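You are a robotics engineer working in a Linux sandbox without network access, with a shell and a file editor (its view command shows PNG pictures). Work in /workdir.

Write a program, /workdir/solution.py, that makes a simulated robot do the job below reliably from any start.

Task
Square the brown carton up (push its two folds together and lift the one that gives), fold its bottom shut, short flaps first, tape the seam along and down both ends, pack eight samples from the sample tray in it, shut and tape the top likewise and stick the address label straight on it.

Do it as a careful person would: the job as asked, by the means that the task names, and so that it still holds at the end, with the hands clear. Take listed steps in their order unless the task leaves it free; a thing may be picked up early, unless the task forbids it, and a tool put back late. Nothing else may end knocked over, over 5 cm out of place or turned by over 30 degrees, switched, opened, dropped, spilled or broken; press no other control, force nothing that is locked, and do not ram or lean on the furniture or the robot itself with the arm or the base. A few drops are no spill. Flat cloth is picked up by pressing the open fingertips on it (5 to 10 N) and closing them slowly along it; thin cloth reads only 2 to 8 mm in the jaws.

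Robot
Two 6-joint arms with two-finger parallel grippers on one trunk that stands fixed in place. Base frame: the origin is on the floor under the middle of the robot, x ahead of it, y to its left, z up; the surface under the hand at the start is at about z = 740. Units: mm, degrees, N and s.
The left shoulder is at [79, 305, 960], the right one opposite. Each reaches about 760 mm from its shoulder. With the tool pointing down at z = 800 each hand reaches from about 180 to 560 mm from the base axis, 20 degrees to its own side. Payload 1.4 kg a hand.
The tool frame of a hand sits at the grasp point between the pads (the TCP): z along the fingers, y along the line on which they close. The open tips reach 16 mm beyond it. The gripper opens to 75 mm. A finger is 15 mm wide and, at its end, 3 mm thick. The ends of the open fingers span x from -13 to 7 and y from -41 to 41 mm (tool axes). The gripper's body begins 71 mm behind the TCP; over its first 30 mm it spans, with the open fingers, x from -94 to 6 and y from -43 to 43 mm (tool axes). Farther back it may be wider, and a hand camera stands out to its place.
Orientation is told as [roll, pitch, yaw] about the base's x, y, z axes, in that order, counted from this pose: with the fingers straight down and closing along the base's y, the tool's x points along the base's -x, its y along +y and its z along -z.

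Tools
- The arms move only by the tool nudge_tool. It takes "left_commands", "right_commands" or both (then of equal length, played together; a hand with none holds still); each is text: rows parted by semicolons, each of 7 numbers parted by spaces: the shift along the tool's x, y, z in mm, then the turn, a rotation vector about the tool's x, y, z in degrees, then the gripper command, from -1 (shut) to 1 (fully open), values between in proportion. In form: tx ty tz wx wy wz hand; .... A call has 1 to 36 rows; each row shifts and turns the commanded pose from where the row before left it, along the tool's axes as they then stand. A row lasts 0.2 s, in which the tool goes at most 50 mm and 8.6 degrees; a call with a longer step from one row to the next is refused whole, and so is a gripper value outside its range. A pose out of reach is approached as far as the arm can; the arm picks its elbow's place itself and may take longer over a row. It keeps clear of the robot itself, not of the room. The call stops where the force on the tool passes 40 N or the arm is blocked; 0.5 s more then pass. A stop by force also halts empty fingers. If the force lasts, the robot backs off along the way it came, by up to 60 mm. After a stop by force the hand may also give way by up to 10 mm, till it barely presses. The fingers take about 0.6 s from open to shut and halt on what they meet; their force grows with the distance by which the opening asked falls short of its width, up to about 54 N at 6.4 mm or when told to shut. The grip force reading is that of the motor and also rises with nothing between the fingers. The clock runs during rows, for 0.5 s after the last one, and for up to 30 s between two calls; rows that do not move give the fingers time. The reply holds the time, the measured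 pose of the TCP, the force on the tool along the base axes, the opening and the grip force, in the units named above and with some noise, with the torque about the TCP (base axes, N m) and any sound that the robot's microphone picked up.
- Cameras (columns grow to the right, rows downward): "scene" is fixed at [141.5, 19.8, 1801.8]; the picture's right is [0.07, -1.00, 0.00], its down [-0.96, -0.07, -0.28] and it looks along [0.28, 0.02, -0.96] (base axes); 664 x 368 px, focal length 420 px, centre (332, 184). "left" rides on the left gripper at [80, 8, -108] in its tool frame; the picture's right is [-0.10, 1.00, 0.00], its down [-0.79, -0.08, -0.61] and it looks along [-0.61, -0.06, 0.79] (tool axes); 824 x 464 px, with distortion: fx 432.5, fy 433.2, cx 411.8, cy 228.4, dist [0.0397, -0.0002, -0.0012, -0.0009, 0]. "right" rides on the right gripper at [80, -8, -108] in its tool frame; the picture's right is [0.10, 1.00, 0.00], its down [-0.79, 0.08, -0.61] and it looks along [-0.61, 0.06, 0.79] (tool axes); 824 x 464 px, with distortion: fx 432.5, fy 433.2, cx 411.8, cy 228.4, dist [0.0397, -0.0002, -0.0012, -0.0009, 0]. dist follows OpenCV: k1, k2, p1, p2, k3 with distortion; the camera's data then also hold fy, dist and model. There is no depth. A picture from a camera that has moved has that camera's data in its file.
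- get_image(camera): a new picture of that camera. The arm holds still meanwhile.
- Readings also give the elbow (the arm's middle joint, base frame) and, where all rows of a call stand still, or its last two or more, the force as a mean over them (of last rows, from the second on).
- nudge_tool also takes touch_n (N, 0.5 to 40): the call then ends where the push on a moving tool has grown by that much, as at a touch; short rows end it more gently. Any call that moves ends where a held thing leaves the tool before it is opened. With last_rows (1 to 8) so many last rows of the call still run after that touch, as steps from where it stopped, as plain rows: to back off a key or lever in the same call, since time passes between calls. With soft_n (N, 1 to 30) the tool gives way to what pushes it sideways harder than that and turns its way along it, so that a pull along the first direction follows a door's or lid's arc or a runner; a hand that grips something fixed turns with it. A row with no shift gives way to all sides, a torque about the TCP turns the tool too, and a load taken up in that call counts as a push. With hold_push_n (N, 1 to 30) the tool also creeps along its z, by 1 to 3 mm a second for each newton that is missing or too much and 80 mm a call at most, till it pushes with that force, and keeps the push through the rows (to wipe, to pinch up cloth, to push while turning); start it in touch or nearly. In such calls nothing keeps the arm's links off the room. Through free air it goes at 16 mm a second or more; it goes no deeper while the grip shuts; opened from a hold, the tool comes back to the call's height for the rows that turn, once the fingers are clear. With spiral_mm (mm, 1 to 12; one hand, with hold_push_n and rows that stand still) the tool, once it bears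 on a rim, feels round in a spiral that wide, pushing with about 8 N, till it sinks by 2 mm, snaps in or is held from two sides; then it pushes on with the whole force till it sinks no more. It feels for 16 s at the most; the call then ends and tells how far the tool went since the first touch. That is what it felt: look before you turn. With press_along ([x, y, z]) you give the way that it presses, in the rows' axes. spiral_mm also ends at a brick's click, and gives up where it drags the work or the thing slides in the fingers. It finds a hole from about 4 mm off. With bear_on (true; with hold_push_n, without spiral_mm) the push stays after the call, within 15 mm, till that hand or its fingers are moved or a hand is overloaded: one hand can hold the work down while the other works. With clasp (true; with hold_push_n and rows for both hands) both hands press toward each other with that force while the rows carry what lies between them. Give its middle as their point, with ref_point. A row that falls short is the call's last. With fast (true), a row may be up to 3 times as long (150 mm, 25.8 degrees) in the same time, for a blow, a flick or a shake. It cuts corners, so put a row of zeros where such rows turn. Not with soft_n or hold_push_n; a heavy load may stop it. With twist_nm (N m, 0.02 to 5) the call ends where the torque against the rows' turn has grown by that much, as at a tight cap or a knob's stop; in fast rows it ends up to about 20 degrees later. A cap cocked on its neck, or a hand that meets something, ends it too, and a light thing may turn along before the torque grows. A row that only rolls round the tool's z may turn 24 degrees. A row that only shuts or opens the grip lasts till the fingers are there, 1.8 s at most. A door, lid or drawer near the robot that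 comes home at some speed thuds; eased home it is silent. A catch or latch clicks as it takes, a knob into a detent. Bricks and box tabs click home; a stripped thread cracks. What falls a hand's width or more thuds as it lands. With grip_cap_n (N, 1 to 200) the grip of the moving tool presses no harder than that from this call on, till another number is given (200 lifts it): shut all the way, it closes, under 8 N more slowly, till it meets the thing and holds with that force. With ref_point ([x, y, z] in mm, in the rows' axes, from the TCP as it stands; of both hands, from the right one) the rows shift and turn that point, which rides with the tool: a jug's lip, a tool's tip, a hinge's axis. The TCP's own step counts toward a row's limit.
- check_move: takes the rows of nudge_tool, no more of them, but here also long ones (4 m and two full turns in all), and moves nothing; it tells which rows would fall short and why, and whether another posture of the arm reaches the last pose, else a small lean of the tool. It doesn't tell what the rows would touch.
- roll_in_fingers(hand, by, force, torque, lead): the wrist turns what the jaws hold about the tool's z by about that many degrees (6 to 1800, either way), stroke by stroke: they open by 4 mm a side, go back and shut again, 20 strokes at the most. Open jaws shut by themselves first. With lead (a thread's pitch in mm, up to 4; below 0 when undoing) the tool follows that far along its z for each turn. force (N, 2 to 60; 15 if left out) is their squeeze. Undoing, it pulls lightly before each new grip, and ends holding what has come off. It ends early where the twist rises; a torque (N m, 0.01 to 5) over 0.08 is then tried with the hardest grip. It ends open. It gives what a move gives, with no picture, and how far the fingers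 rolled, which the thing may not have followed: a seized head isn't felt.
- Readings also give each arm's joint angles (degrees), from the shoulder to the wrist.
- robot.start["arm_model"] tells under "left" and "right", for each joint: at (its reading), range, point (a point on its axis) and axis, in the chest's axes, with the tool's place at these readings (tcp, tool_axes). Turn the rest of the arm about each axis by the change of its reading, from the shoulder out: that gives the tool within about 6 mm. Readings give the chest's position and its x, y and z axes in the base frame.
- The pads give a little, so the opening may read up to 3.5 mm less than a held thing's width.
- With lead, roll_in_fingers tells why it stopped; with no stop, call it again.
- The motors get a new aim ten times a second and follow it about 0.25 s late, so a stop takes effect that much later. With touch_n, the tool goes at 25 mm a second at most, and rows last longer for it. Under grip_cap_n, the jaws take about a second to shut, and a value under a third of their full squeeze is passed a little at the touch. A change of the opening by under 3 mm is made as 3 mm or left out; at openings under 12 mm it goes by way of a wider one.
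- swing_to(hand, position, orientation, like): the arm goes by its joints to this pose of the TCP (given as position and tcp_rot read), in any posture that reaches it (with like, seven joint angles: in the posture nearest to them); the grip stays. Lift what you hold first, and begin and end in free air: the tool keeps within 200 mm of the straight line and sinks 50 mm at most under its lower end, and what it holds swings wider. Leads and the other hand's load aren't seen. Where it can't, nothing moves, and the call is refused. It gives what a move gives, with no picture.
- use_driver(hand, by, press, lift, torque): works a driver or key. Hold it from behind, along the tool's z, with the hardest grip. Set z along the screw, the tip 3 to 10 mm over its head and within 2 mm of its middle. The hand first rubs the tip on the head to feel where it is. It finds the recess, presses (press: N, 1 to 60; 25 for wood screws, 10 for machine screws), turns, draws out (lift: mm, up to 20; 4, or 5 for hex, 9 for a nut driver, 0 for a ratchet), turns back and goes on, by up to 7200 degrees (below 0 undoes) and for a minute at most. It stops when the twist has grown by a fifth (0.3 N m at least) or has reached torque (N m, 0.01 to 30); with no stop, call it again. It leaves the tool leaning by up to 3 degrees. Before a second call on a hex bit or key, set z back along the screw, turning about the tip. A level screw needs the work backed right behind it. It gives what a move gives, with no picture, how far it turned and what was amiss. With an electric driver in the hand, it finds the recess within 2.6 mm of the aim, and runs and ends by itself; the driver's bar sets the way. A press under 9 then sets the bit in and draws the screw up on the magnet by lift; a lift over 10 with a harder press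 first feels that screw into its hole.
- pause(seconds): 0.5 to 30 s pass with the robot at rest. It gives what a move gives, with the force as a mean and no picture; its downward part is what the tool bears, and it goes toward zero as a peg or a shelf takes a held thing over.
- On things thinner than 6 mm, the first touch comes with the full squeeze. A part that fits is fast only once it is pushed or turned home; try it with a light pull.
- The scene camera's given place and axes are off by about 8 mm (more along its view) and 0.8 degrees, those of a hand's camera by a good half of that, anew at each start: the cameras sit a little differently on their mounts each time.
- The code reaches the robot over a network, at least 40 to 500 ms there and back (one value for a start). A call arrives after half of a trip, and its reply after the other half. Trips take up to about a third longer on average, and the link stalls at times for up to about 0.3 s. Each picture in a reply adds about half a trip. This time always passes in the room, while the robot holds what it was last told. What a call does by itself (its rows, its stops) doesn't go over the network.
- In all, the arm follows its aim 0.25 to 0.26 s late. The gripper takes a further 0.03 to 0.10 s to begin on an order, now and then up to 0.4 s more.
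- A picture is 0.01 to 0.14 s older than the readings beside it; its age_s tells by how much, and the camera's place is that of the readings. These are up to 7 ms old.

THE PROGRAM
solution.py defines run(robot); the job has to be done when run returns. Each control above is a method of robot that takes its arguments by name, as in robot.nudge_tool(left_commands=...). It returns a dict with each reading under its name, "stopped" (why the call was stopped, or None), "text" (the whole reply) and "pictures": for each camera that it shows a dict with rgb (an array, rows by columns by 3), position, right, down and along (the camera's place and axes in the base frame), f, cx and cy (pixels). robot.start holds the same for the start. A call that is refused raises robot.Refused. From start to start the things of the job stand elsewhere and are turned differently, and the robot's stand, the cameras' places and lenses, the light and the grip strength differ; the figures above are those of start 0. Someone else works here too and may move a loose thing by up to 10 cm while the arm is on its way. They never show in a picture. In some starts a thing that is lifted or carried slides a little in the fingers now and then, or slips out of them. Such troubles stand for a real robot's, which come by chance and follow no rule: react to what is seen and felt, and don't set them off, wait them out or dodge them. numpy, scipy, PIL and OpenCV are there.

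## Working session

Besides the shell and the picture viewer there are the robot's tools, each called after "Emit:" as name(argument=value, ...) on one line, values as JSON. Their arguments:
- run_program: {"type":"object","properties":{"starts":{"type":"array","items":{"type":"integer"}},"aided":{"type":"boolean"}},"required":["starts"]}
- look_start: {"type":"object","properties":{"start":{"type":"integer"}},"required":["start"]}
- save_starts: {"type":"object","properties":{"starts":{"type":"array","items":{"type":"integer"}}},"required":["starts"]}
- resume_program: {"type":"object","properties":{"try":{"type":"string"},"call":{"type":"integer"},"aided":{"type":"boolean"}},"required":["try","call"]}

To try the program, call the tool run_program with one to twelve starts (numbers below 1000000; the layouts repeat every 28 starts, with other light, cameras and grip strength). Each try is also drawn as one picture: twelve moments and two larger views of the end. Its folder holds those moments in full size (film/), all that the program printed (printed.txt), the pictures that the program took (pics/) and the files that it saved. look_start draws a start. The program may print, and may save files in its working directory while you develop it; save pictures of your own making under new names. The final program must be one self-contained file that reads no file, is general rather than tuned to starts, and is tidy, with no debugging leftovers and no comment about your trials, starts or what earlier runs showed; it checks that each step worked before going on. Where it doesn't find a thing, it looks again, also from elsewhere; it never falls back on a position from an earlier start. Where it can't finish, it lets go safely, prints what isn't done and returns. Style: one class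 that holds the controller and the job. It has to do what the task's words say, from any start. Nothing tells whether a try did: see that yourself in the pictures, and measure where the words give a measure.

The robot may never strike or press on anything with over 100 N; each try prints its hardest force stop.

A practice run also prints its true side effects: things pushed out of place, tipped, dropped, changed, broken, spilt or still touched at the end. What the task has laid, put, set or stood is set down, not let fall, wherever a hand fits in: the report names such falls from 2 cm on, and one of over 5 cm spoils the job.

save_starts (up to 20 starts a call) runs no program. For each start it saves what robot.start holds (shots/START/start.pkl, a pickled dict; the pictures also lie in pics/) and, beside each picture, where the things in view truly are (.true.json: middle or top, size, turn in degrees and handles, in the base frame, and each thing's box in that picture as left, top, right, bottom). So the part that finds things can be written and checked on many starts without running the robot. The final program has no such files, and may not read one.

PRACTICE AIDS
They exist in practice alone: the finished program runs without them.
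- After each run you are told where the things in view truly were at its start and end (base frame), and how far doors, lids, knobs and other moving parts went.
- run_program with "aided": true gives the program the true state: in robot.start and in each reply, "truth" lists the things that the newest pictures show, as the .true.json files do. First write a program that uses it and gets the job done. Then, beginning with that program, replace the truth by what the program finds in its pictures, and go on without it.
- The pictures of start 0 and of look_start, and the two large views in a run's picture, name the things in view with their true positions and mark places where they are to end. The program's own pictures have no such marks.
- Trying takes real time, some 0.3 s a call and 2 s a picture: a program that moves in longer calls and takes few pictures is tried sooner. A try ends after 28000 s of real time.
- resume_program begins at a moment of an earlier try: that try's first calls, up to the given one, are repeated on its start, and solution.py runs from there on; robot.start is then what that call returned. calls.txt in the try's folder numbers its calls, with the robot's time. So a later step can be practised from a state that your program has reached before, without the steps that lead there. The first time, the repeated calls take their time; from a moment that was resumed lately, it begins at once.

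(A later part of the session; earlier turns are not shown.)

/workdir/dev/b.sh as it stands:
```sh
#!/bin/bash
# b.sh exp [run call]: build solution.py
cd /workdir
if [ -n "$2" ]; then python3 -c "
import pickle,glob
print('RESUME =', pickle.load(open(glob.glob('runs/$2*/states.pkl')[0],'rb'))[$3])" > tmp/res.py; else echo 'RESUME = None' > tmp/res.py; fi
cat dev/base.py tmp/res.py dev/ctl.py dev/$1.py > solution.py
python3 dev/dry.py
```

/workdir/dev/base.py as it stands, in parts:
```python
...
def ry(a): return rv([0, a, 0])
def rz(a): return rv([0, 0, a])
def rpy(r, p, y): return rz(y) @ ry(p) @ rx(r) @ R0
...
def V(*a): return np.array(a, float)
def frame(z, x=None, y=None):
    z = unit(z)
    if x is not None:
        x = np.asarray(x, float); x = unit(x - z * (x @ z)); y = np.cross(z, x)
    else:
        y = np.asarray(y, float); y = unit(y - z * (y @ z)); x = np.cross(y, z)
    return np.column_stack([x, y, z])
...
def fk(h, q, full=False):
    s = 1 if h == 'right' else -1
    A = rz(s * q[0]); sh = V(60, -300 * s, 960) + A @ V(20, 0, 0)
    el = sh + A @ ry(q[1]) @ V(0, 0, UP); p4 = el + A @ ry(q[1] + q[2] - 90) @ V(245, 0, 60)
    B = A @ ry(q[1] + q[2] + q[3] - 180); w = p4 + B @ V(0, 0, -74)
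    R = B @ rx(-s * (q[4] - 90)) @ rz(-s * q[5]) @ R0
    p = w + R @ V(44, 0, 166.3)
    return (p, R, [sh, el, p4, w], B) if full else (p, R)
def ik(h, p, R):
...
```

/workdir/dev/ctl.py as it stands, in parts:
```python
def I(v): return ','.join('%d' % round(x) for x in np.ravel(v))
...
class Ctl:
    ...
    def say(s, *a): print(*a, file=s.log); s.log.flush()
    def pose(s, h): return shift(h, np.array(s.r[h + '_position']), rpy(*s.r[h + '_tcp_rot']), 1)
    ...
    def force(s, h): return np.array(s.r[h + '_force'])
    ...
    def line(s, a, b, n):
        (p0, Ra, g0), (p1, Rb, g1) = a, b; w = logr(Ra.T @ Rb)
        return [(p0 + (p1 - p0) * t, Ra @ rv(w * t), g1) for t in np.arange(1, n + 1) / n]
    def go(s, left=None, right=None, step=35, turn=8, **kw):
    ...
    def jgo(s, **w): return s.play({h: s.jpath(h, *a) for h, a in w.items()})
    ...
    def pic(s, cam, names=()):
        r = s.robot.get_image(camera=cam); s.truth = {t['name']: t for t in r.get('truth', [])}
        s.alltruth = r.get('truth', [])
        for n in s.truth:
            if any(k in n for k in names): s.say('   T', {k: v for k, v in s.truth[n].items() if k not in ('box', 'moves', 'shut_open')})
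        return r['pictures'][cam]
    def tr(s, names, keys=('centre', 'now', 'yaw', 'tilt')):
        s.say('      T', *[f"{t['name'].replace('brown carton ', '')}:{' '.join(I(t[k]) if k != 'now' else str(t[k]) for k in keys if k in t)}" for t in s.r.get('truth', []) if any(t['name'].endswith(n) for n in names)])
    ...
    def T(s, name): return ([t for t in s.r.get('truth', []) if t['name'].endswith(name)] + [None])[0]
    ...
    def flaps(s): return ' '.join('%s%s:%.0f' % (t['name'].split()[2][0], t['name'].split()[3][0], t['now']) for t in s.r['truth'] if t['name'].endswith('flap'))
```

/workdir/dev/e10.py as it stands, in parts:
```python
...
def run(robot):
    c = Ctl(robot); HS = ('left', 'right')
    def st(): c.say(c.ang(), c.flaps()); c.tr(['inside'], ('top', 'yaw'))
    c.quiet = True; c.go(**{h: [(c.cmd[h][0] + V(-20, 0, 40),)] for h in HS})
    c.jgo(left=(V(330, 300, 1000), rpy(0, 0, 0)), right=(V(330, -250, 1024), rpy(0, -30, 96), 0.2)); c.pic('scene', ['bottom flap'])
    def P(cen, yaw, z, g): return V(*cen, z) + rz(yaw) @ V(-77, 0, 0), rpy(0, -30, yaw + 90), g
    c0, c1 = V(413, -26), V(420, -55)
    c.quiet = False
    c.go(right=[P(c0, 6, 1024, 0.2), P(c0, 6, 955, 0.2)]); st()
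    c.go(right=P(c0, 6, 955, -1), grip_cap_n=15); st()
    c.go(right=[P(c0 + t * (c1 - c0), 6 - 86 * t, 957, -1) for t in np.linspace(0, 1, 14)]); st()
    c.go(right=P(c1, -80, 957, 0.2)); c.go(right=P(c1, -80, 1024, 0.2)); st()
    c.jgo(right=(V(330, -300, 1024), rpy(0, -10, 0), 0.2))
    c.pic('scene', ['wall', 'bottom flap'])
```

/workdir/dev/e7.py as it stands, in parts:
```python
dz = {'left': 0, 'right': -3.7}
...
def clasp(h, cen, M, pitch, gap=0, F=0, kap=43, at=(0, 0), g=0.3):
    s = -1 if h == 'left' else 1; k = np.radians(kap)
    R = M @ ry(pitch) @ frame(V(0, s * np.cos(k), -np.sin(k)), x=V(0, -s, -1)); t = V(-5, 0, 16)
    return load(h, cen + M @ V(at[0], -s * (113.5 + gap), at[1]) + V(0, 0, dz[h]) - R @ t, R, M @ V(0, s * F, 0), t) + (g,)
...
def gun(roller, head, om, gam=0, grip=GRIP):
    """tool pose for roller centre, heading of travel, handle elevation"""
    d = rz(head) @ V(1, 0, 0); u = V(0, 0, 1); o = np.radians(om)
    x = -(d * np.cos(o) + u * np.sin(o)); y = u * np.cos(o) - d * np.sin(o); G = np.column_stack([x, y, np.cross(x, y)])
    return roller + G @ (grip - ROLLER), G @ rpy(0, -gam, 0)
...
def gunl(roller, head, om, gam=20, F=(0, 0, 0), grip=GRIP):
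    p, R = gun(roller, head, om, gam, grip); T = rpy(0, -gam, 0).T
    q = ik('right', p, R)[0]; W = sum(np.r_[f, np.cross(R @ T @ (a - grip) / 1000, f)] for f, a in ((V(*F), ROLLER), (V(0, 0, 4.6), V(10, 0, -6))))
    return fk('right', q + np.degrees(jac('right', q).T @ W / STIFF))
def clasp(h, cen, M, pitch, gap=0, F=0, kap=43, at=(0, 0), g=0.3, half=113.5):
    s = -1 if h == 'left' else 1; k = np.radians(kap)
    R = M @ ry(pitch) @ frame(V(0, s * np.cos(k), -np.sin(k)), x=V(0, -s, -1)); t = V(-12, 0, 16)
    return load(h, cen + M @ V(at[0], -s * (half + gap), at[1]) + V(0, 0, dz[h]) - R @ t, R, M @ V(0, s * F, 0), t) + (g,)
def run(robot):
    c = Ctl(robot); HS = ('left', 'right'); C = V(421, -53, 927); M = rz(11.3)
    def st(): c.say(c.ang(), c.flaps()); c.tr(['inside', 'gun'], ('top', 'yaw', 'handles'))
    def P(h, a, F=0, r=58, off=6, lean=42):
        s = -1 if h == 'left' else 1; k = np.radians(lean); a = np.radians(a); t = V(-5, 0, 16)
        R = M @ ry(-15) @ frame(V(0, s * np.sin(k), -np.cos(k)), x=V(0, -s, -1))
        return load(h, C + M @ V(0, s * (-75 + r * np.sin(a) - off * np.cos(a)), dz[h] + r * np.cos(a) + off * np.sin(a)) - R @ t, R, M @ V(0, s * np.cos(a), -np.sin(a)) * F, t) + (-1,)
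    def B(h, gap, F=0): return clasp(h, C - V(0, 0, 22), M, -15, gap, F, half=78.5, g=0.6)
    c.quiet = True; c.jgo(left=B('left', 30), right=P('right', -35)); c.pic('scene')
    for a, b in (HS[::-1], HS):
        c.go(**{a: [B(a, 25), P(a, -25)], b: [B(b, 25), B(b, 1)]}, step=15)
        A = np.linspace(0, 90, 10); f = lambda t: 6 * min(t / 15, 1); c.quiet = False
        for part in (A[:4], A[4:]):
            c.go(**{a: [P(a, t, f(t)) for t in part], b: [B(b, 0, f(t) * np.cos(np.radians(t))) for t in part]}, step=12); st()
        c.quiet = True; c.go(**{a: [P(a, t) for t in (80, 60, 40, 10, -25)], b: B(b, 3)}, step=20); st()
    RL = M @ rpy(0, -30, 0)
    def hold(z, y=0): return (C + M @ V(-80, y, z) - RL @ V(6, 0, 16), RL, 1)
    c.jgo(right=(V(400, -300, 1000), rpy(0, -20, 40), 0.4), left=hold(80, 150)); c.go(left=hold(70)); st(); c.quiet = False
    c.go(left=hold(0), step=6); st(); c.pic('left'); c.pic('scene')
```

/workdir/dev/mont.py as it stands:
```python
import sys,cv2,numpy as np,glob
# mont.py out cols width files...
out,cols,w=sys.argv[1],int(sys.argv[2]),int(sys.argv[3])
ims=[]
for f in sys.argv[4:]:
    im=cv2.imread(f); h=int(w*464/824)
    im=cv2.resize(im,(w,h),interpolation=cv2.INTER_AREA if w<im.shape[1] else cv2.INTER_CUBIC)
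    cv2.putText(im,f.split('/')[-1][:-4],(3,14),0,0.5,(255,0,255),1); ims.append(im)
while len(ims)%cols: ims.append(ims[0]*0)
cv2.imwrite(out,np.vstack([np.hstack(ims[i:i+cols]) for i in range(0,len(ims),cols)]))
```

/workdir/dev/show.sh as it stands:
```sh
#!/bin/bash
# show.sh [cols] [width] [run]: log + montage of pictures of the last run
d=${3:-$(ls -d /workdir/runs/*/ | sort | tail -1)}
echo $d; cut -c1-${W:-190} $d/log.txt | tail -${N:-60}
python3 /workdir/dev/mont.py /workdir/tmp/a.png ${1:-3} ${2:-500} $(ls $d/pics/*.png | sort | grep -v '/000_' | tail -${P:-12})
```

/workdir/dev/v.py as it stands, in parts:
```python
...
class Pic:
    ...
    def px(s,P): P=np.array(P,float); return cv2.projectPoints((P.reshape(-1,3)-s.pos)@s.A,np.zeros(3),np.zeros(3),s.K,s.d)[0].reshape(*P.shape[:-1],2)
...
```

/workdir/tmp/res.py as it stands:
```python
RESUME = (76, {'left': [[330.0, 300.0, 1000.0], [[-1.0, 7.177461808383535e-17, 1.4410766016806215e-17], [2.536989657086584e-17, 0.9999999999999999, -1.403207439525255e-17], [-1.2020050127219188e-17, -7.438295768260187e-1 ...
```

```bash
cd /workdir; cp dev/e7.py dev/e11.py
python3 - <<'EOF'
a=open('dev/e10.py').read(); b=open('dev/e11.py').read()
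b=b[b.index('def run'):]
a=a.replace("def run(robot):\n    c = Ctl(robot); HS","def yaw(c):\n    HS").replace("c.quiet = False","pass").replace("c.pic('scene', ['wall', 'bottom flap'])","").replace(", ['bottom flap']","")
b=b.replace("c = Ctl(robot);","c = Ctl(robot); yaw(c);")
open('dev/e7.py','w').write(a+b)
EOF
dev/b.sh e7 026 68
```

```text
dry ok
```

Emit:
resume_program(try="026_start25", call=68, aided=true)

```text
start 25: the program ran to its end; ended at 245 s after 24 calls; force stops 0; side effects: fs carton front bottom is still touched; picture: runs/034_start25/film.png
truly, at the start (base frame, mm): brown carton middle [400.0, -1.0, 742.0], turned -90.0 degrees; sample middle [501.0, 221.0, 768.0], turned 72.0 degrees; brown carton inside top [350.0, -1.0, 818.0], turned -90.0 degrees; sample middle [457.0, 327.0, 768.0], turned 68.0 degrees; sample middle [383.0, 354.0, 768.0], turned 82.0 degrees; sample middle [575.0, 195.0, 768.0], turned 58.0 degrees; sample middle [355.0, 275.0, 768.0], turned 75.0 degrees; sample middle [428.0, 248.0, 768.0], turned 61.0 degrees; sample middle [530.0, 300.0, 768.0], turned 79.0 degrees; sample middle [603.0, 274.0, 768.0], turned 65.0 degrees; address label middle [435.0, -514.0, 820.0], turned -90.0 degrees; brown carton front bottom flap middle [306.0, -1.0, 742.0], turned to 0.0 degrees (shut 90.0, open 0.0); brown carton left bottom flap middle [310.0, 34.0, 748.0], turned to 0.0 degrees (shut 90.0, open 0.0); brown carton back bottom flap middle [306.0, -151.0, 751.0], turned to 0.0 degrees (shut 90.0, open 0.0); brown carton left wall middle [400.0, 34.0, 748.0], turned to 2.0 degrees (shut 90.0, open 0.0); sample tray middle [479.0, 274.0, 746.0], turned 70.0 degrees
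truly, at the end (base frame, mm): brown carton middle [381.0, -6.0, 871.0], turned -150.0 degrees; sample middle [501.0, 221.0, 768.0], turned 72.0 degrees; brown carton inside top [419.0, -72.0, 921.0], turned -150.0 degrees; sample middle [457.0, 327.0, 768.0], turned 68.0 degrees; sample middle [383.0, 354.0, 768.0], turned 82.0 degrees; sample middle [575.0, 195.0, 768.0], turned 58.0 degrees; sample middle [355.0, 275.0, 768.0], turned 75.0 degrees; sample middle [428.0, 248.0, 768.0], turned 61.0 degrees; sample middle [530.0, 300.0, 768.0], turned 79.0 degrees; sample middle [603.0, 274.0, 768.0], turned 65.0 degrees; address label middle [435.0, -514.0, 820.0], turned -90.0 degrees; brown carton right bottom flap middle [354.0, -113.0, 921.0], turned to 92.9 degrees (shut 90.0, open 0.0); brown carton front bottom flap middle [381.0, -7.0, 965.0], turned to 1.5 degrees (shut 90.0, open 0.0); brown carton right wall middle [320.0, -131.0, 871.0], turned to 87.4 degrees (shut 90.0, open 0.0); brown carton back bottom flap middle [439.0, -119.0, 954.0], turned to 45.5 degrees (shut 90.0, open 0.0); brown carton left bottom flap middle [479.0, -35.0, 922.0], turned to 92.4 degrees (shut 90.0, open 0.0)
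truly, parts that move: brown carton front bottom flap turns from 90 (shut) to 0 (open) degrees: 0 at the start, -1.5 to 11.9 on the way, 1.5 at the end; brown carton left bottom flap turns from 90 (shut) to 0 (open) degrees: 0 at the start, 0 to 162.7 on the way, 92.4 at the end; brown carton back bottom flap turns from 90 (shut) to 0 (open) degrees: 0 at the start, -1.5 to 90.4 on the way, 45.5 at the end; brown carton left wall turns from 90 (shut) to 0 (open) degrees: 2 at the start, 2 to 87.4 on the way, 87.4 at the end; brown carton right bottom flap turns from 90 (shut) to 0 (open) degrees: 89.2 at the start, 89.2 to 163.2 on the way, 92.9 at the end; brown carton right wall turns from 90 (shut) to 0 (open) degrees: 87.4 at the start, 87.4 to 87.4 on the way, 87.4 at the end; brown carton right top flap turns from 90 (shut) to 0 (open) degrees: -0 at the start, -0 to -0 on the way, -0 at the end; brown carton back wall turns from 90 (shut) to 0 (open) degrees: 92.6 at the start, 92.6 to 92.6 on the way, 92.6 at the end
```

```bash
cd /workdir; W=230 P=2 N=27 dev/show.sh 2 600
```

```text
/workdir/runs/034_start25/
87.4 fb:-1 lb:95 rb:95 bb:-1
      T inside:420,-52,921 -168
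#81 l 400,42,909 21,-46,-95 e -4,11,-8 3,2,1 F -2,6,1 w60 
#81 r 433,-123,980 -19,-39,114 e 8,-14,-5 -4,-2,-2 F 5,-7,3 w0 
87.4 bb:17 fb:6 lb:95 rb:95
      T inside:418,-48,922 -168
#82 l 400,46,906 21,-45,-93 e -2,3,-1 0,1,0 F -1,5,1 w60 
#82 r 425,-92,939 -19,-39,113 e 7,1,12 1,-2,0 F -5,-8,19 w0 
87.4 bb:90 fb:8 lb:93 rb:95
      T inside:417,-44,921 -168
87.4 fb:2 bb:46 lb:92 ft:1
      T inside:418,-48,921 -166
#85 l 402,17,985 18,-39,-91 e -2,15,-6 3,1,2 F -2,8,2 w0 
#85 r 438,-148,902 -21,-46,117 e 2,-9,-7 -3,0,-1 F 0,-8,-1 w60 
87.4 fb:6 bb:46 rb:93 lb:92
      T inside:425,-60,935 -167
#86 l 410,8,935 19,-33,-87 e 8,20,9 4,-2,3 F -6,15,21 w0 
#86 r 446,-166,896 -20,-40,115 e 6,-16,-7 -5,-1,-1 F 0,-11,1 w60 
87.4 fb:12 bb:46 lb:92 rb:93
      T inside:433,-75,919 -168
87.4 fb:2 bb:46 bt:6 lb:92
      T inside:421,-30,921 -167
87.4 fb:2 rb:93 bb:46 lb:92
      T inside:418,-69,921 -150
#90 l 339,-67,952 0,-31,11 e 0,2,8 0,-1,0 F 0,-3,12 w75 
87.4 rb:93 fb:2 bb:46 lb:92
      T inside:419,-72,921 -150
```

View /workdir/tmp/a.png

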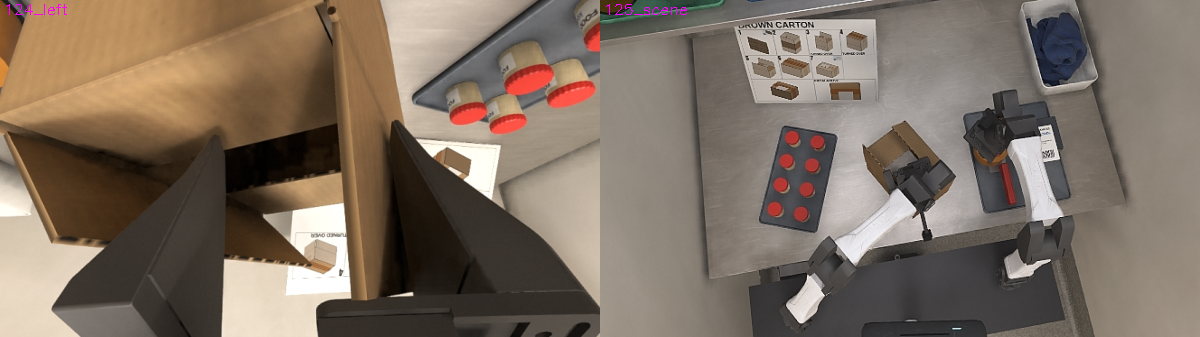

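```bash
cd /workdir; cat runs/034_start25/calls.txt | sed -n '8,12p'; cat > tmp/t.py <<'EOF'
exec(open('/workdir/dev/v.py').read())
p=Pic('/workdir/runs/022_start25/pics/007_right.png'); k=5; out=[]
for y in (37.5,-37.5):
    X,Z=np.meshgrid(np.arange(-110,30,1/k),np.arange(-90,30,1/k)); P=p.p+np.dstack([X,0*X+y,Z])@p.R.T
    u=p.px(P).astype(np.float32); im=cv2.remap(p.im,u[...,0],u[...,1],cv2.INTER_LINEAR); im=(255*(im/255)**0.6).astype(np.uint8)
    for x in range(-100,30,20): cv2.line(im,((x+110)*k,0),((x+110)*k,999),(255,0,0),1); cv2.putText(im,str(x),((x+110)*k,12),0,.45,(0,0,255))
    for z in range(-80,30,20): cv2.line(im,(0,(z+90)*k),(999,(z+90)*k),(255,0,0),1); cv2.putText(im,str(z),(0,(z+90)*k),0,.45,(0,0,255))
    out.append(im)
cv2.imwrite('/workdir/tmp/a.png',np.hstack(out))
EOF
python3 tmp/t.py
```

```text
8 11.0 s nudge_tool
9 12.9 s nudge_tool
10 14.2 s nudge_tool
11 15.8 s nudge_tool
12 16.9 s nudge_tool
```

View /workdir/tmp/a.png

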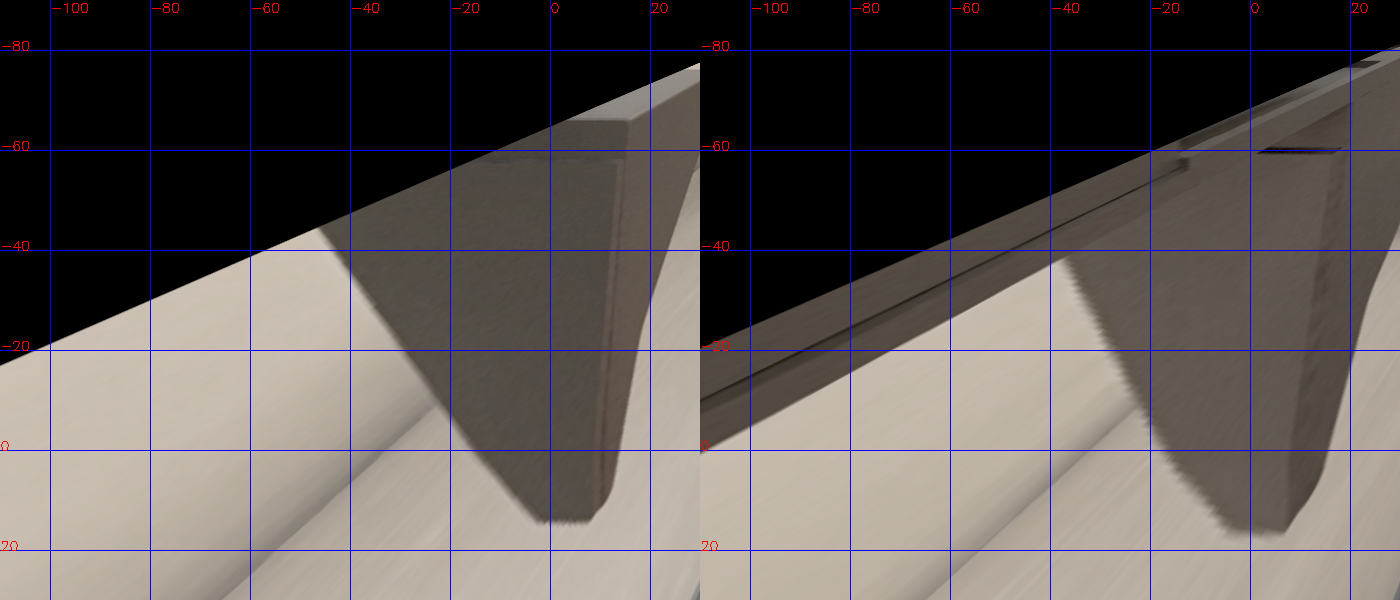

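```bash
cd /workdir; sed 's/r=58, off=6, lean=42/r=60, off=5, lean=15/; s/half=78.5, g=0.6/half=78.5, g=0.6, kap=35/; s/P(a, -25)\], b/P(a, -40)], b/; s/10, -25)/10, -40)/; s/(A\[:4\], A\[4:\])/(A[:3], A[3:5], A[5:])/' dev/e11.py | sed 's/t = V(-12, 0, 16)/t = V(-5, 0, 16)/' > dev/e7.py; sed -i 's/t = V(-12, 0, 16)/t = V(-5, 0, 16)/' dev/h.py; dev/b.sh e7 034 77
```

```text
dry ok
```

Emit:
resume_program(try="034_start25", call=77, aided=true)

```text
start 25: the program ran to its end; ended at 247 s after 17 calls; force stops 0; side effects: fs carton is still touched; fs carton right bottom is still touched; fs carton front bottom is still touched; picture: runs/035_start25/film.png
truly, at the start (base frame, mm): brown carton middle [400.0, -1.0, 742.0], turned -90.0 degrees; sample middle [501.0, 221.0, 768.0], turned 72.0 degrees; brown carton inside top [350.0, -1.0, 818.0], turned -90.0 degrees; sample middle [457.0, 327.0, 768.0], turned 68.0 degrees; sample middle [383.0, 354.0, 768.0], turned 82.0 degrees; sample middle [575.0, 195.0, 768.0], turned 58.0 degrees; sample middle [355.0, 275.0, 768.0], turned 75.0 degrees; sample middle [428.0, 248.0, 768.0], turned 61.0 degrees; sample middle [530.0, 300.0, 768.0], turned 79.0 degrees; sample middle [603.0, 274.0, 768.0], turned 65.0 degrees; address label middle [435.0, -514.0, 820.0], turned -90.0 degrees; brown carton front bottom flap middle [306.0, -1.0, 742.0], turned to 0.0 degrees (shut 90.0, open 0.0); brown carton left bottom flap middle [310.0, 34.0, 748.0], turned to 0.0 degrees (shut 90.0, open 0.0); brown carton back bottom flap middle [306.0, -151.0, 751.0], turned to 0.0 degrees (shut 90.0, open 0.0); brown carton left wall middle [400.0, 34.0, 748.0], turned to 2.0 degrees (shut 90.0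, open 0.0); sample tray middle [479.0, 274.0, 746.0], turned 70.0 degrees
truly, at the end (base frame, mm): brown carton middle [412.0, 3.0, 871.0], turned -161.0 degrees; sample middle [501.0, 221.0, 768.0], turned 72.0 degrees; brown carton inside top [436.0, -70.0, 921.0], turned -161.0 degrees; sample middle [457.0, 327.0, 768.0], turned 68.0 degrees; sample middle [383.0, 354.0, 768.0], turned 82.0 degrees; sample middle [575.0, 195.0, 768.0], turned 58.0 degrees; sample middle [355.0, 275.0, 768.0], turned 75.0 degrees; sample middle [428.0, 248.0, 768.0], turned 61.0 degrees; sample middle [530.0, 300.0, 768.0], turned 79.0 degrees; sample middle [603.0, 274.0, 768.0], turned 65.0 degrees; address label middle [435.0, -514.0, 820.0], turned -90.0 degrees; brown carton right bottom flap middle [364.0, -96.0, 921.0], turned to 93.2 degrees (shut 90.0, open 0.0); brown carton right wall middle [327.0, -107.0, 871.0], turned to 87.4 degrees (shut 90.0, open 0.0); brown carton front bottom flap middle [416.0, -8.0, 963.0], turned to 17.8 degrees (shut 90.0, open 0.0); brown carton back bottom flap middle [446.0, -120.0, 955.0], turned to 43.7 degrees (shut 90.0, open 0.0); brown carton back wall middle [455.0, -145.0, 871.0], turned to 92.6 degrees (shut 90.0, open 0.0)
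truly, parts that move: brown carton front bottom flap turns from 90 (shut) to 0 (open) degrees: 0 at the start, -1.5 to 40.8 on the way, 17.8 at the end; brown carton left bottom flap turns from 90 (shut) to 0 (open) degrees: 0 at the start, 0 to 162.7 on the way, 92.4 at the end; brown carton back bottom flap turns from 90 (shut) to 0 (open) degrees: 0 at the start, -1.5 to 89.5 on the way, 43.7 at the end; brown carton left wall turns from 90 (shut) to 0 (open) degrees: 2 at the start, 2 to 87.4 on the way, 87.4 at the end; brown carton right bottom flap turns from 90 (shut) to 0 (open) degrees: 89.2 at the start, 89.2 to 163.2 on the way, 93.2 at the end; brown carton right wall turns from 90 (shut) to 0 (open) degrees: 87.4 at the start, 87.4 to 87.4 on the way, 87.4 at the end; brown carton right top flap turns from 90 (shut) to 0 (open) degrees: -0 at the start, -0 to -0 on the way, -0 at the end; brown carton back wall turns from 90 (shut) to 0 (open) degrees: 92.6 at the start, 92.6 to 92.6 on the way, 92.6 at the end
```

```bash
cd /workdir; W=230 P=2 N=40 dev/show.sh 2 600
```

```text
/workdir/runs/035_start25/
#81 l 400,39,910 25,-52,-99 e -2,10,-10 3,2,2 F -2,5,-2 w60 
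#81 r 429,-116,994 -15,-16,106 e 2,-12,-1 -3,-1,-1 F 2,-4,3 w0 
87.4 bb:20 fb:1 rb:93 lb:92 ft:-1
      T inside:425,-49,925 -170
#82 l 401,41,909 25,-52,-99 e -2,11,-10 2,2,2 F -1,5,0 w60 
#82 r 425,-110,984 -15,-12,104 e 4,-21,1 -5,-2,-2 F 0,-8,3 w0 
87.4 bb:27 fb:2 rb:93 lb:92 ft:2
      T inside:425,-47,925 -170
#83 l 399,43,905 24,-51,-97 e -3,4,-5 1,1,1 F 0,1,1 w60 
#83 r 421,-91,941 -15,-11,104 e 7,-9,6 -2,-2,-1 F -2,-4,10 w0 
87.4 bb:90 fb:2 rb:93 lb:92 ft:6
      T inside:425,-46,921 -169
87.4 fb:2 bb:44 rb:93 lb:92 ft:1
      T inside:427,-45,921 -169
#86 l 404,8,999 16,-16,-83 e -5,16,-2 4,1,1 F -4,7,0 w0 
#86 r 438,-145,906 -25,-53,122 e 4,-9,-7 -3,-1,-1 F 1,-5,-1 w60 
87.4 fb:20 bb:44 rb:93 lb:92 bt:-1
      T inside:429,-52,924 -168
#87 l 403,2,988 15,-13,-83 e -6,23,0 5,1,1 F -3,8,3 w0 
#87 r 440,-148,904 -25,-52,121 e 5,-10,-7 -3,-1,-1 F 2,-7,0 w60 
87.4 fb:26 bb:44 rb:93 lb:92 bt:-1
      T inside:430,-56,925 -168
#88 l 399,7,947 14,-5,-81 e -7,34,9 8,0,1 F -1,7,16 w0 
#88 r 442,-156,899 -24,-49,120 e 4,-10,-7 -3,-1,-1 F 0,-5,-1 w60 
87.4 fb:41 bb:44 rb:93 lb:92 bt:11
      T inside:432,-63,921 -168
87.4 fb:18 bb:44 rb:93 lb:92 bt:-0
      T inside:430,-49,921 -167
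87.4 rb:93 fb:18 bb:44 lb:92
      T inside:432,-57,921 -165
#92 l 337,-64,944 2,-30,10 e -2,6,0 1,0,0 F 1,-3,4 w75 
87.4 rb:93 fb:18 bb:44 rt:-0
      T inside:436,-70,921 -161
```

```bash
cd /workdir
cat >> dev/ctl.py <<'EOF'
    def servo(s, gain=1.0, **w):
        tg = {}
        for h, (p, R, g) in w.items():
            d = (ik(h, *s.cmd[h])[0] - ik(h, *s.pose(h))[0]) * V(1, 1, 1, 1.25, 1.25, 1.25)
            tg[h] = (*fk(h, ik(h, p, R)[0] + gain * d), g)
        return s.go(**tg, step=12)
EOF
(cat dev/h.py; cat <<'EOF'
def run(robot):
    c = Ctl(robot); HS = ('left', 'right'); C = V(420, -52, 927); M = rz(11.7)
    def st(): t = c.T('inside'); c.say('     ', c.flaps(), I(t['top']), t['yaw'], 'F', I(c.force('left')), I(c.force('right')))
    def P(h, a, r=60, off=5, lean=15):
        s = -1 if h == 'left' else 1; k = np.radians(lean); a = np.radians(a); t = V(-5, 0, 16)
        R = M @ ry(-15) @ frame(V(0, s * np.sin(k), -np.cos(k)), x=V(0, -s, -1))
        return C + M @ V(0, s * (-75 + r * np.sin(a) - off * np.cos(a)), dz[h] + r * np.cos(a) + off * np.sin(a)) - R @ t, R, -1
    def B(h, gap, F=0): return clasp(h, C - V(0, 0, 18), M, -15, gap, F, half=78.5, g=0.6, kap=35)
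    c.quiet = True; c.jgo(left=B('left', 30), right=P('right', -40)); c.pic('scene')
    for a, b in (HS[::-1], HS):
        c.go(**{a: [B(a, 25), P(a, -40)], b: [B(b, 25), B(b, 1)]}, step=15)
        for t in (0, 10, 20, 30, 40, 50, 62, 75, 90, 95):
            c.servo(**{a: P(a, t), b: B(b, 0)}); st()
        c.go(**{a: [P(a, t) for t in (80, 60, 40, 10, -40)], b: B(b, 5)}, step=20); st()
    RL = M @ rpy(0, -30, 0)
    def hold(z, y=0): return (C + M @ V(-80, y, z) - RL @ V(6, 0, 16), RL, 1)
    c.jgo(right=(V(400, -300, 1000), rpy(0, -20, 40), 0.4), left=hold(80, 150)); c.go(left=hold(70)); st(); c.quiet = False
    c.go(left=hold(0), step=6); st(); c.pic('left'); c.pic('scene')
EOF
) > dev/e7.py; dev/b.sh e7 034 77
```

```text
dry ok
```

Emit:
resume_program(try="034_start25", call=77, aided=true)

```text
start 25: the program ran to its end; ended at 260 s after 31 calls; force stops 0; side effects: fs carton back bottom is still touched; fs carton front bottom is still touched; picture: runs/036_start25/film.png
truly, at the start (base frame, mm): brown carton middle [400.0, -1.0, 742.0], turned -90.0 degrees; sample middle [501.0, 221.0, 768.0], turned 72.0 degrees; brown carton inside top [350.0, -1.0, 818.0], turned -90.0 degrees; sample middle [457.0, 327.0, 768.0], turned 68.0 degrees; sample middle [383.0, 354.0, 768.0], turned 82.0 degrees; sample middle [575.0, 195.0, 768.0], turned 58.0 degrees; sample middle [355.0, 275.0, 768.0], turned 75.0 degrees; sample middle [428.0, 248.0, 768.0], turned 61.0 degrees; sample middle [530.0, 300.0, 768.0], turned 79.0 degrees; sample middle [603.0, 274.0, 768.0], turned 65.0 degrees; address label middle [435.0, -514.0, 820.0], turned -90.0 degrees; brown carton front bottom flap middle [306.0, -1.0, 742.0], turned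 to 0.0 degrees (shut 90.0, open 0.0); brown carton left bottom flap middle [310.0, 34.0, 748.0], turned to 0.0 degrees (shut 90.0, open 0.0); brown carton back bottom flap middle [306.0, -151.0, 751.0], turned to 0.0 degrees (shut 90.0, open 0.0); brown carton left wall middle [400.0, 34.0, 748.0], turned to 2.0 degrees (shut 90.0, open 0.0); sample tray middle [479.0, 274.0, 746.0], turned 70.0 degrees
truly, at the end (base frame, mm): brown carton middle [406.0, 30.0, 871.0], turned -168.0 degrees; sample middle [501.0, 221.0, 768.0], turned 72.0 degrees; brown carton inside top [422.0, -45.0, 921.0], turned -168.0 degrees; sample middle [457.0, 327.0, 768.0], turned 68.0 degrees; sample middle [383.0, 354.0, 768.0], turned 82.0 degrees; sample middle [575.0, 195.0, 768.0], turned 58.0 degrees; sample middle [355.0, 275.0, 768.0], turned 75.0 degrees; sample middle [428.0, 248.0, 768.0], turned 61.0 degrees; sample middle [530.0, 300.0, 768.0], turned 79.0 degrees; sample middle [603.0, 274.0, 768.0], turned 65.0 degrees; address label middle [435.0, -514.0, 820.0], turned -90.0 degrees; brown carton right bottom flap middle [347.0, -62.0, 921.0], turned to 93.0 degrees (shut 90.0, open 0.0); brown carton right wall middle [309.0, -69.0, 871.0], turned to 87.4 degrees (shut 90.0, open 0.0); brown carton back bottom flap middle [424.0, -86.0, 937.0], turned to 74.9 degrees (shut 90.0, open 0.0); brown carton front bottom flap middle [414.0, -7.0, 932.0], turned to 83.3 degrees (shut 90.0, open 0.0); brown carton back wall middle [431.0, -122.0, 871.0], turned to 92.6 degrees (shut 90.0, open 0.0)
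truly, parts that move: brown carton front bottom flap turns from 90 (shut) to 0 (open) degrees: 0 at the start, -0.8 to 90.4 on the way, 83.3 at the end; brown carton left bottom flap turns from 90 (shut) to 0 (open) degrees: 0 at the start, 0 to 95.2 on the way, 92.4 at the end; brown carton back bottom flap turns from 90 (shut) to 0 (open) degrees: 0 at the start, -1.4 to 90.4 on the way, 74.9 at the end; brown carton left wall turns from 90 (shut) to 0 (open) degrees: 2 at the start, 2 to 2 on the way, 2 at the end; brown carton back wall turns from 90 (shut) to 0 (open) degrees: 92.6 at the start, 92.4 to 92.6 on the way, 92.6 at the end; brown carton right bottom flap turns from 90 (shut) to 0 (open) degrees: 95.4 at the start, 93 to 95.4 on the way, 93 at the end; brown carton right wall turns from 90 (shut) to 0 (open) degrees: 87.4 at the start, 87.4 to 87.4 on the way, 87.4 at the end; brown carton front top flap turns from 90 (shut) to 0 (open) degrees: 0.7 at the start, 0.7 to 0.7 on the way, 0.7 at the end
```

```bash
cd /workdir; W=230 P=2 N=40 dev/show.sh 2 600
```

```text
/workdir/runs/036_start25/
      bb:2 fb:-1 lb:92 rb:93 422,-50,921 -169.0 F -2,1,-1 -2,-1,-1
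      bb:8 fb:-1 lb:92 rb:93 422,-48,922 -168.0 F -1,1,0 0,-2,0
      bb:14 fb:-1 lb:92 rb:93 422,-47,922 -168.0 F 1,4,0 -1,-5,1
      bb:24 fb:-1 lb:92 rb:93 422,-48,922 -168.0 F 0,5,-2 0,-5,1
      bb:31 fb:-1 rb:93 lb:92 422,-46,923 -168.0 F -2,6,1 0,-7,2
      bb:46 fb:-1 rb:93 lb:92 421,-48,923 -169.0 F -1,8,-2 2,-7,3
      bb:64 fb:-1 rb:93 lb:92 422,-54,921 -169.0 F 1,4,0 -2,-6,2
      bb:75 fb:-1 rb:93 lb:92 423,-56,921 -170.0 F -2,5,-1 1,-3,4
      bb:90 fb:-1 rb:93 lb:92 423,-56,921 -170.0 F 0,2,0 1,-2,7
      bb:90 fb:-1 rb:93 lb:92 423,-56,921 -170.0 F -1,2,0 -4,-1,14
      fb:-1 bb:47 rb:93 lb:92 423,-57,921 -170.0 F 0,-1,-1 -2,-1,0
      fb:1 bb:47 lb:92 rb:93 424,-52,922 -168.0 F -3,2,-2 2,-2,0
      fb:7 bb:47 lb:92 rb:93 424,-53,922 -168.0 F -3,4,0 3,-3,0
      fb:13 bb:47 lb:92 rb:93 424,-54,923 -168.0 F -3,6,1 0,-4,0
      fb:23 bb:47 rb:93 lb:92 424,-54,923 -168.0 F -3,6,1 3,-4,0
      fb:29 bb:47 lb:92 rb:93 425,-55,923 -168.0 F -3,8,3 -2,-5,0
      fb:47 bb:47 lb:92 rb:93 424,-54,923 -168.0 F 0,5,4 3,-7,0
      fb:66 bb:47 rb:93 lb:92 422,-45,921 -168.0 F -3,6,2 -1,-4,0
      fb:75 bb:47 rb:93 lb:92 421,-44,921 -168.0 F -3,3,2 1,-2,0
      fb:86 bb:57 rb:93 lb:92 422,-45,921 -168.0 F -2,2,7 -2,-1,0
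      fb:90 bb:61 rb:93 lb:92 422,-46,921 -168.0 F -1,1,9 3,-1,0
      bb:47 fb:46 lb:92 rb:93 422,-45,921 -168.0 F 1,-1,0 -2,1,0
      rb:93 bb:47 fb:46 422,-45,921 -168.0 F 0,1,-1 2,0,1
#106 l 341,-74,952 -2,-31,13 e 3,-6,9 -2,-1,0 F -2,-1,12 w75 
      rb:93 bb:75 fb:83 422,-45,921 -168.0 F -2,-1,12 2,0,0
```

```bash
cd /workdir; cp dev/e7.py dev/e11.py
(cat dev/h.py; cat <<'EOF'
def run(robot):
    c = Ctl(robot); HS = ('left', 'right'); C = V(422, -45, 927); M = rz(12)
    def st(): t = c.T('inside'); c.say('     ', c.flaps(), t and I(t['top']), t and t['yaw'], 'F', I(c.force('left')), I(c.force('right'))); c.tr(['gun'], ('centre', 'handles', 'foot_top_z'))
    RL = M @ rpy(0, -30, 0)
    def hold(z, y=0): return (C + M @ V(-70, y, z) - RL @ V(5, 0, 16), RL, 0.5)
    c.go(left=hold(70)); c.go(left=hold(-13), step=6); st(); c.quiet = True
    R = rpy(0, -15, 0); p = V(332, -385, 772)
    c.go(right=[(p + V(-20, 0, 150), R, 0.4), (p, R, 0.4)], step=20); c.go(right=[(p, R, -1)] * 3, grip_cap_n=200)
    c.go(right=[(p + V(0, 0, 250), R, -1)], step=20)
    def G(s, z, om, F=(0, 0, 0)): return gunl(C + M @ V(s, 0, z + 3.5 - 6), 192, om, 15, M @ V(*F))
    c.jgo(right=gun(V(560, -220, 980), 175, 55, 15)); c.jgo(right=G(145, 30, 55))
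    c.quiet = False; c.go(right=G(140, -40, 66), step=10)
    c.pic('left'); c.pic('scene', ['gun']); c.r = c.robot.pause(seconds=0.5); st()
EOF
) > dev/e7.py; dev/b.sh e7 036 105
```

```text
dry ok
```

Emit:
resume_program(try="036_start25", call=105, aided=true)

```text
start 25: the program ran to its end; ended at 281 s after 11 calls; force stops 0; side effects: fs gun is still touched; fs carton back bottom is still touched; fs carton front bottom is still touched; picture: runs/037_start25/film.png
truly, at the start (base frame, mm): brown carton middle [400.0, -1.0, 742.0], turned -90.0 degrees; sample middle [501.0, 221.0, 768.0], turned 72.0 degrees; brown carton inside top [350.0, -1.0, 818.0], turned -90.0 degrees; sample middle [457.0, 327.0, 768.0], turned 68.0 degrees; sample middle [383.0, 354.0, 768.0], turned 82.0 degrees; sample middle [575.0, 195.0, 768.0], turned 58.0 degrees; sample middle [355.0, 275.0, 768.0], turned 75.0 degrees; sample middle [428.0, 248.0, 768.0], turned 61.0 degrees; sample middle [530.0, 300.0, 768.0], turned 79.0 degrees; sample middle [603.0, 274.0, 768.0], turned 65.0 degrees; address label middle [435.0, -514.0, 820.0], turned -90.0 degrees; brown carton front bottom flap middle [306.0, -1.0, 742.0], turned to 0.0 degrees (shut 90.0, open 0.0); brown carton left bottom flap middle [310.0, 34.0, 748.0], turned to 0.0 degrees (shut 90.0, open 0.0); brown carton back bottom flap middle [306.0, -151.0, 751.0], turned to 0.0 degrees (shut 90.0, open 0.0); brown carton left wall middle [400.0, 34.0, 748.0], turned to 2.0 degrees (shut 90.0, open 0.0); sample tray middle [479.0, 274.0, 746.0], turned 70.0 degrees
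truly, at the end (base frame, mm): brown carton middle [406.0, 30.0, 871.0], turned -168.0 degrees; sample middle [501.0, 221.0, 768.0], turned 72.0 degrees; brown carton inside top [422.0, -45.0, 921.0], turned -168.0 degrees; sample middle [457.0, 327.0, 768.0], turned 68.0 degrees; sample middle [383.0, 354.0, 768.0], turned 82.0 degrees; sample middle [575.0, 195.0, 768.0], turned 58.0 degrees; sample middle [355.0, 275.0, 768.0], turned 75.0 degrees; sample middle [428.0, 248.0, 768.0], turned 61.0 degrees; sample middle [530.0, 300.0, 768.0], turned 79.0 degrees; sample middle [603.0, 274.0, 768.0], turned 65.0 degrees; address label middle [435.0, -514.0, 820.0], turned -90.0 degrees; brown carton right bottom flap middle [347.0, -63.0, 921.0], turned to 93.0 degrees (shut 90.0, open 0.0); brown carton back bottom flap middle [423.0, -84.0, 928.0], turned to 89.3 degrees (shut 90.0, open 0.0); brown carton right wall middle [309.0, -69.0, 871.0], turned to 87.4 degrees (shut 90.0, open 0.0); brown carton front bottom flap middle [414.0, -7.0, 927.0], turned to 90.4 degrees (shut 90.0, open 0.0); red tape gun middle [544.0, -14.0, 1043.0], turned 12.0 degrees
truly, parts that move: brown carton front bottom flap turns from 90 (shut) to 0 (open) degrees: 0 at the start, -0.8 to 90.4 on the way, 90.4 at the end; brown carton left bottom flap turns from 90 (shut) to 0 (open) degrees: 0 at the start, 0 to 95.2 on the way, 92.4 at the end; brown carton back bottom flap turns from 90 (shut) to 0 (open) degrees: 0 at the start, -1.4 to 90.4 on the way, 89.3 at the end; brown carton left wall turns from 90 (shut) to 0 (open) degrees: 2 at the start, 2 to 2 on the way, 2 at the end; brown carton back wall turns from 90 (shut) to 0 (open) degrees: 92.6 at the start, 92.4 to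 92.6 on the way, 92.6 at the end; brown carton right bottom flap turns from 90 (shut) to 0 (open) degrees: 95.4 at the start, 93 to 95.4 on the way, 93 at the end; brown carton right wall turns from 90 (shut) to 0 (open) degrees: 87.4 at the start, 87.4 to 87.4 on the way, 87.4 at the end; brown carton front top flap turns from 90 (shut) to 0 (open) degrees: 0.7 at the start, -0.2 to 1.9 on the way, 0 at the end
```

```bash
cd /workdir; W=230 P=2 N=40 dev/show.sh 2 824
```

```text
/workdir/runs/037_start25/
#106 l 350,-60,1012 0,-30,12 e 0,0,-2 0,0,0 F 2,-5,2 w56 
#107 l 353,-63,944 -2,-32,13 e 3,-3,13 -1,-2,0 F -4,-1,19 w56 
      rb:93 bb:89 fb:90 lb:92 None None F -4,-1,19 1,0,0
      T
#113 r 495,-29,1113 60,62,-21 e 4,1,-13 -3,2,-2 F -4,0,-6 w22 
   T {'name': 'red tape gun', 'centre': [544.0, -14.0, 1042.0], 'size': [307.0, 125.0, 58.0], 'yaw': 12.0, 'tilt': 90, 'foot_top_z': [877.0, 1208.0], 'handles': [[492.0, -25.0, 1122.0]]}
      rb:93 bb:89 fb:90 422,-45,921 -168.0 F -4,0,18 -4,0,-5
      T red tape gun:544,-14,1043 492,-25,1122 877,1208
```

View /workdir/tmp/a.png

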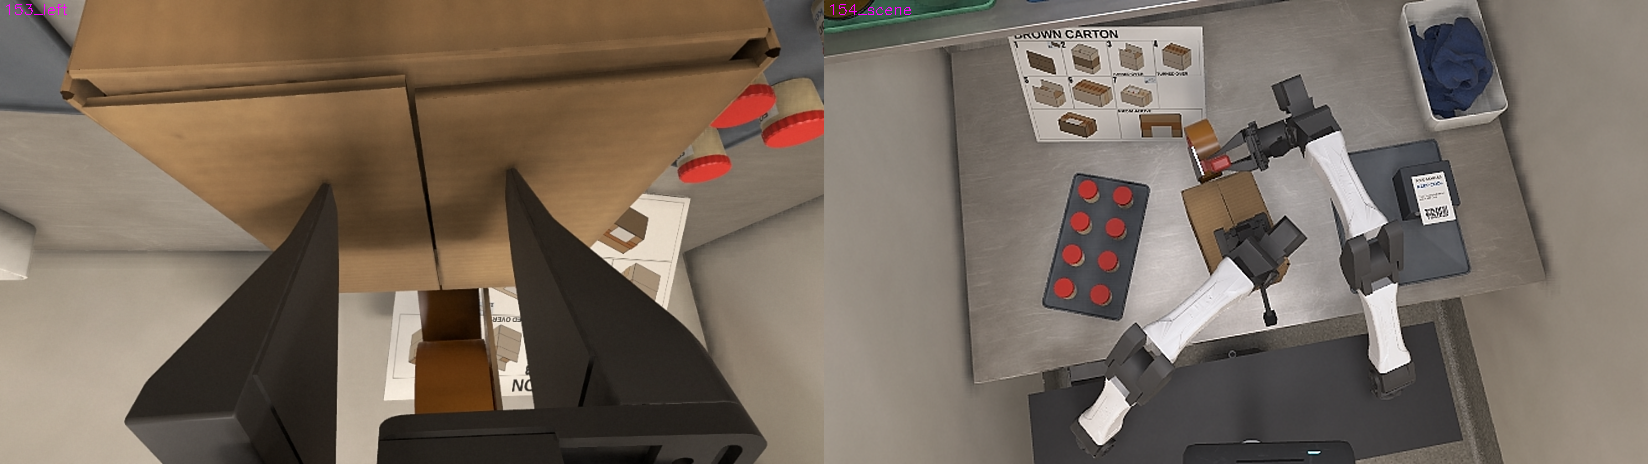

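```bash
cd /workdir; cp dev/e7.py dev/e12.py
(cat dev/h.py; cat <<'EOF'
def run(robot):
    c = Ctl(robot); HS = ('left', 'right'); C = V(422, -45, 927); M = rz(12)
    def st():
        t = c.T('inside'); g = c.T('gun'); a, b = M.T @ (g['centre'] - C), M.T @ (g['handles'][0] - C); om = np.arctan2(b[2] - a[2], a[0] - b[0]) + np.radians(10.4)
        c.say('#%d' % c.robot.n, c.flaps(), t and I(t['top']), t and t['yaw'], 'F', I(M.T @ c.force('left')), I(M.T @ c.force('right')), 'om %.0f' % np.degrees(om), 'roller', I(a + 140 * V(np.cos(om), 0, -np.sin(om)) - 50 * V(np.sin(om), 0, np.cos(om)) - V(0, 0, 3.5)), c.r.get('sound', ''), [l for l in c.r['text'].split('\n') if not l.startswith(('left', 'right', 'chest', 'time', 'stops so far'))])
    def G(s, z, om, F=(0, 0, 0)): return gunl(C + M @ V(s + 4, -5, z + 3.5 - 10), 192, om, 15, M @ V(*F))
    c.quiet = True
    for w in ((126, -50, 68, (-4, 0, 0)), (126, -50, 68, (-9, 0, 0)), (126, -25, 68, (-9, 0, 2)), (126, 0, 66, (-9, 0, 2)), (122, 9, 62, (-8, 0, -4)), (110, 12, 60, (-3, 0, -10)), (80, 12, 60, (-3, 0, -10)), (50, 12, 62, (-3, 0, -10))):
        c.go(right=G(*w), step=5); st()
        if w[0] in (122, 80): c.pic('left'); c.pic('scene')
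    c.pic('left'); c.pic('scene')
EOF
) > dev/e7.py; dev/b.sh e7 037 116
```

```text
DRY FAIL TypeError("'NoneType' object is not subscriptable") [199]
```

Emit:
resume_program(try="037_start25", call=116, aided=true)

```text
start 25: the program ran to its end; ended at 297 s after 14 calls; force stops 0; side effects: fs gun is still touched; fs carton front bottom is still touched; picture: runs/038_start25/film.png
truly, at the start (base frame, mm): brown carton middle [400.0, -1.0, 742.0], turned -90.0 degrees; sample middle [501.0, 221.0, 768.0], turned 72.0 degrees; brown carton inside top [350.0, -1.0, 818.0], turned -90.0 degrees; sample middle [457.0, 327.0, 768.0], turned 68.0 degrees; sample middle [383.0, 354.0, 768.0], turned 82.0 degrees; sample middle [575.0, 195.0, 768.0], turned 58.0 degrees; sample middle [355.0, 275.0, 768.0], turned 75.0 degrees; sample middle [428.0, 248.0, 768.0], turned 61.0 degrees; sample middle [530.0, 300.0, 768.0], turned 79.0 degrees; sample middle [603.0, 274.0, 768.0], turned 65.0 degrees; address label middle [435.0, -514.0, 820.0], turned -90.0 degrees; brown carton front bottom flap middle [306.0, -1.0, 742.0], turned to 0.0 degrees (shut 90.0, open 0.0); brown carton left bottom flap middle [310.0, 34.0, 748.0], turned to 0.0 degrees (shut 90.0, open 0.0); brown carton back bottom flap middle [306.0, -151.0, 751.0], turned to 0.0 degrees (shut 90.0, open 0.0); brown carton left wall middle [400.0, 34.0, 748.0], turned to 2.0 degrees (shut 90.0, open 0.0); sample tray middle [479.0, 274.0, 746.0], turned 70.0 degrees
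truly, at the end (base frame, mm): brown carton middle [406.0, 30.0, 871.0], turned -168.0 degrees; sample middle [501.0, 221.0, 768.0], turned 72.0 degrees; brown carton inside top [422.0, -45.0, 921.0], turned -168.0 degrees; sample middle [457.0, 327.0, 768.0], turned 68.0 degrees; sample middle [383.0, 354.0, 768.0], turned 82.0 degrees; sample middle [575.0, 195.0, 768.0], turned 58.0 degrees; sample middle [355.0, 275.0, 768.0], turned 75.0 degrees; sample middle [428.0, 248.0, 768.0], turned 61.0 degrees; sample middle [530.0, 300.0, 768.0], turned 79.0 degrees; sample middle [603.0, 274.0, 768.0], turned 65.0 degrees; address label middle [435.0, -514.0, 820.0], turned -90.0 degrees; brown carton right bottom flap middle [347.0, -62.0, 921.0], turned to 93.0 degrees (shut 90.0, open 0.0); brown carton back bottom flap middle [423.0, -84.0, 927.0], turned to 90.4 degrees (shut 90.0, open 0.0); brown carton right wall middle [309.0, -69.0, 871.0], turned to 87.4 degrees (shut 90.0, open 0.0); brown carton front bottom flap middle [414.0, -7.0, 927.0], turned to 90.4 degrees (shut 90.0, open 0.0); red tape gun middle [455.0, -37.0, 1089.0], turned 17.0 degrees
truly, parts that move: brown carton front bottom flap turns from 90 (shut) to 0 (open) degrees: 0 at the start, 0 to 90.4 on the way, 90.4 at the end; brown carton left bottom flap turns from 90 (shut) to 0 (open) degrees: 0 at the start, 0 to 92.4 on the way, 92.4 at the end; brown carton back bottom flap turns from 90 (shut) to 0 (open) degrees: 0 at the start, 0 to 90.4 on the way, 90.4 at the end; brown carton left wall turns from 90 (shut) to 0 (open) degrees: 2 at the start, 2 to 2 on the way, 2 at the end; brown carton right bottom flap turns from 90 (shut) to 0 (open) degrees: 93 at the start, 93 to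 93 on the way, 93 at the end; brown carton right wall turns from 90 (shut) to 0 (open) degrees: 87.4 at the start, 87.4 to 87.4 on the way, 87.4 at the end; brown carton back wall turns from 90 (shut) to 0 (open) degrees: 92.6 at the start, 92.6 to 92.6 on the way, 92.6 at the end
```

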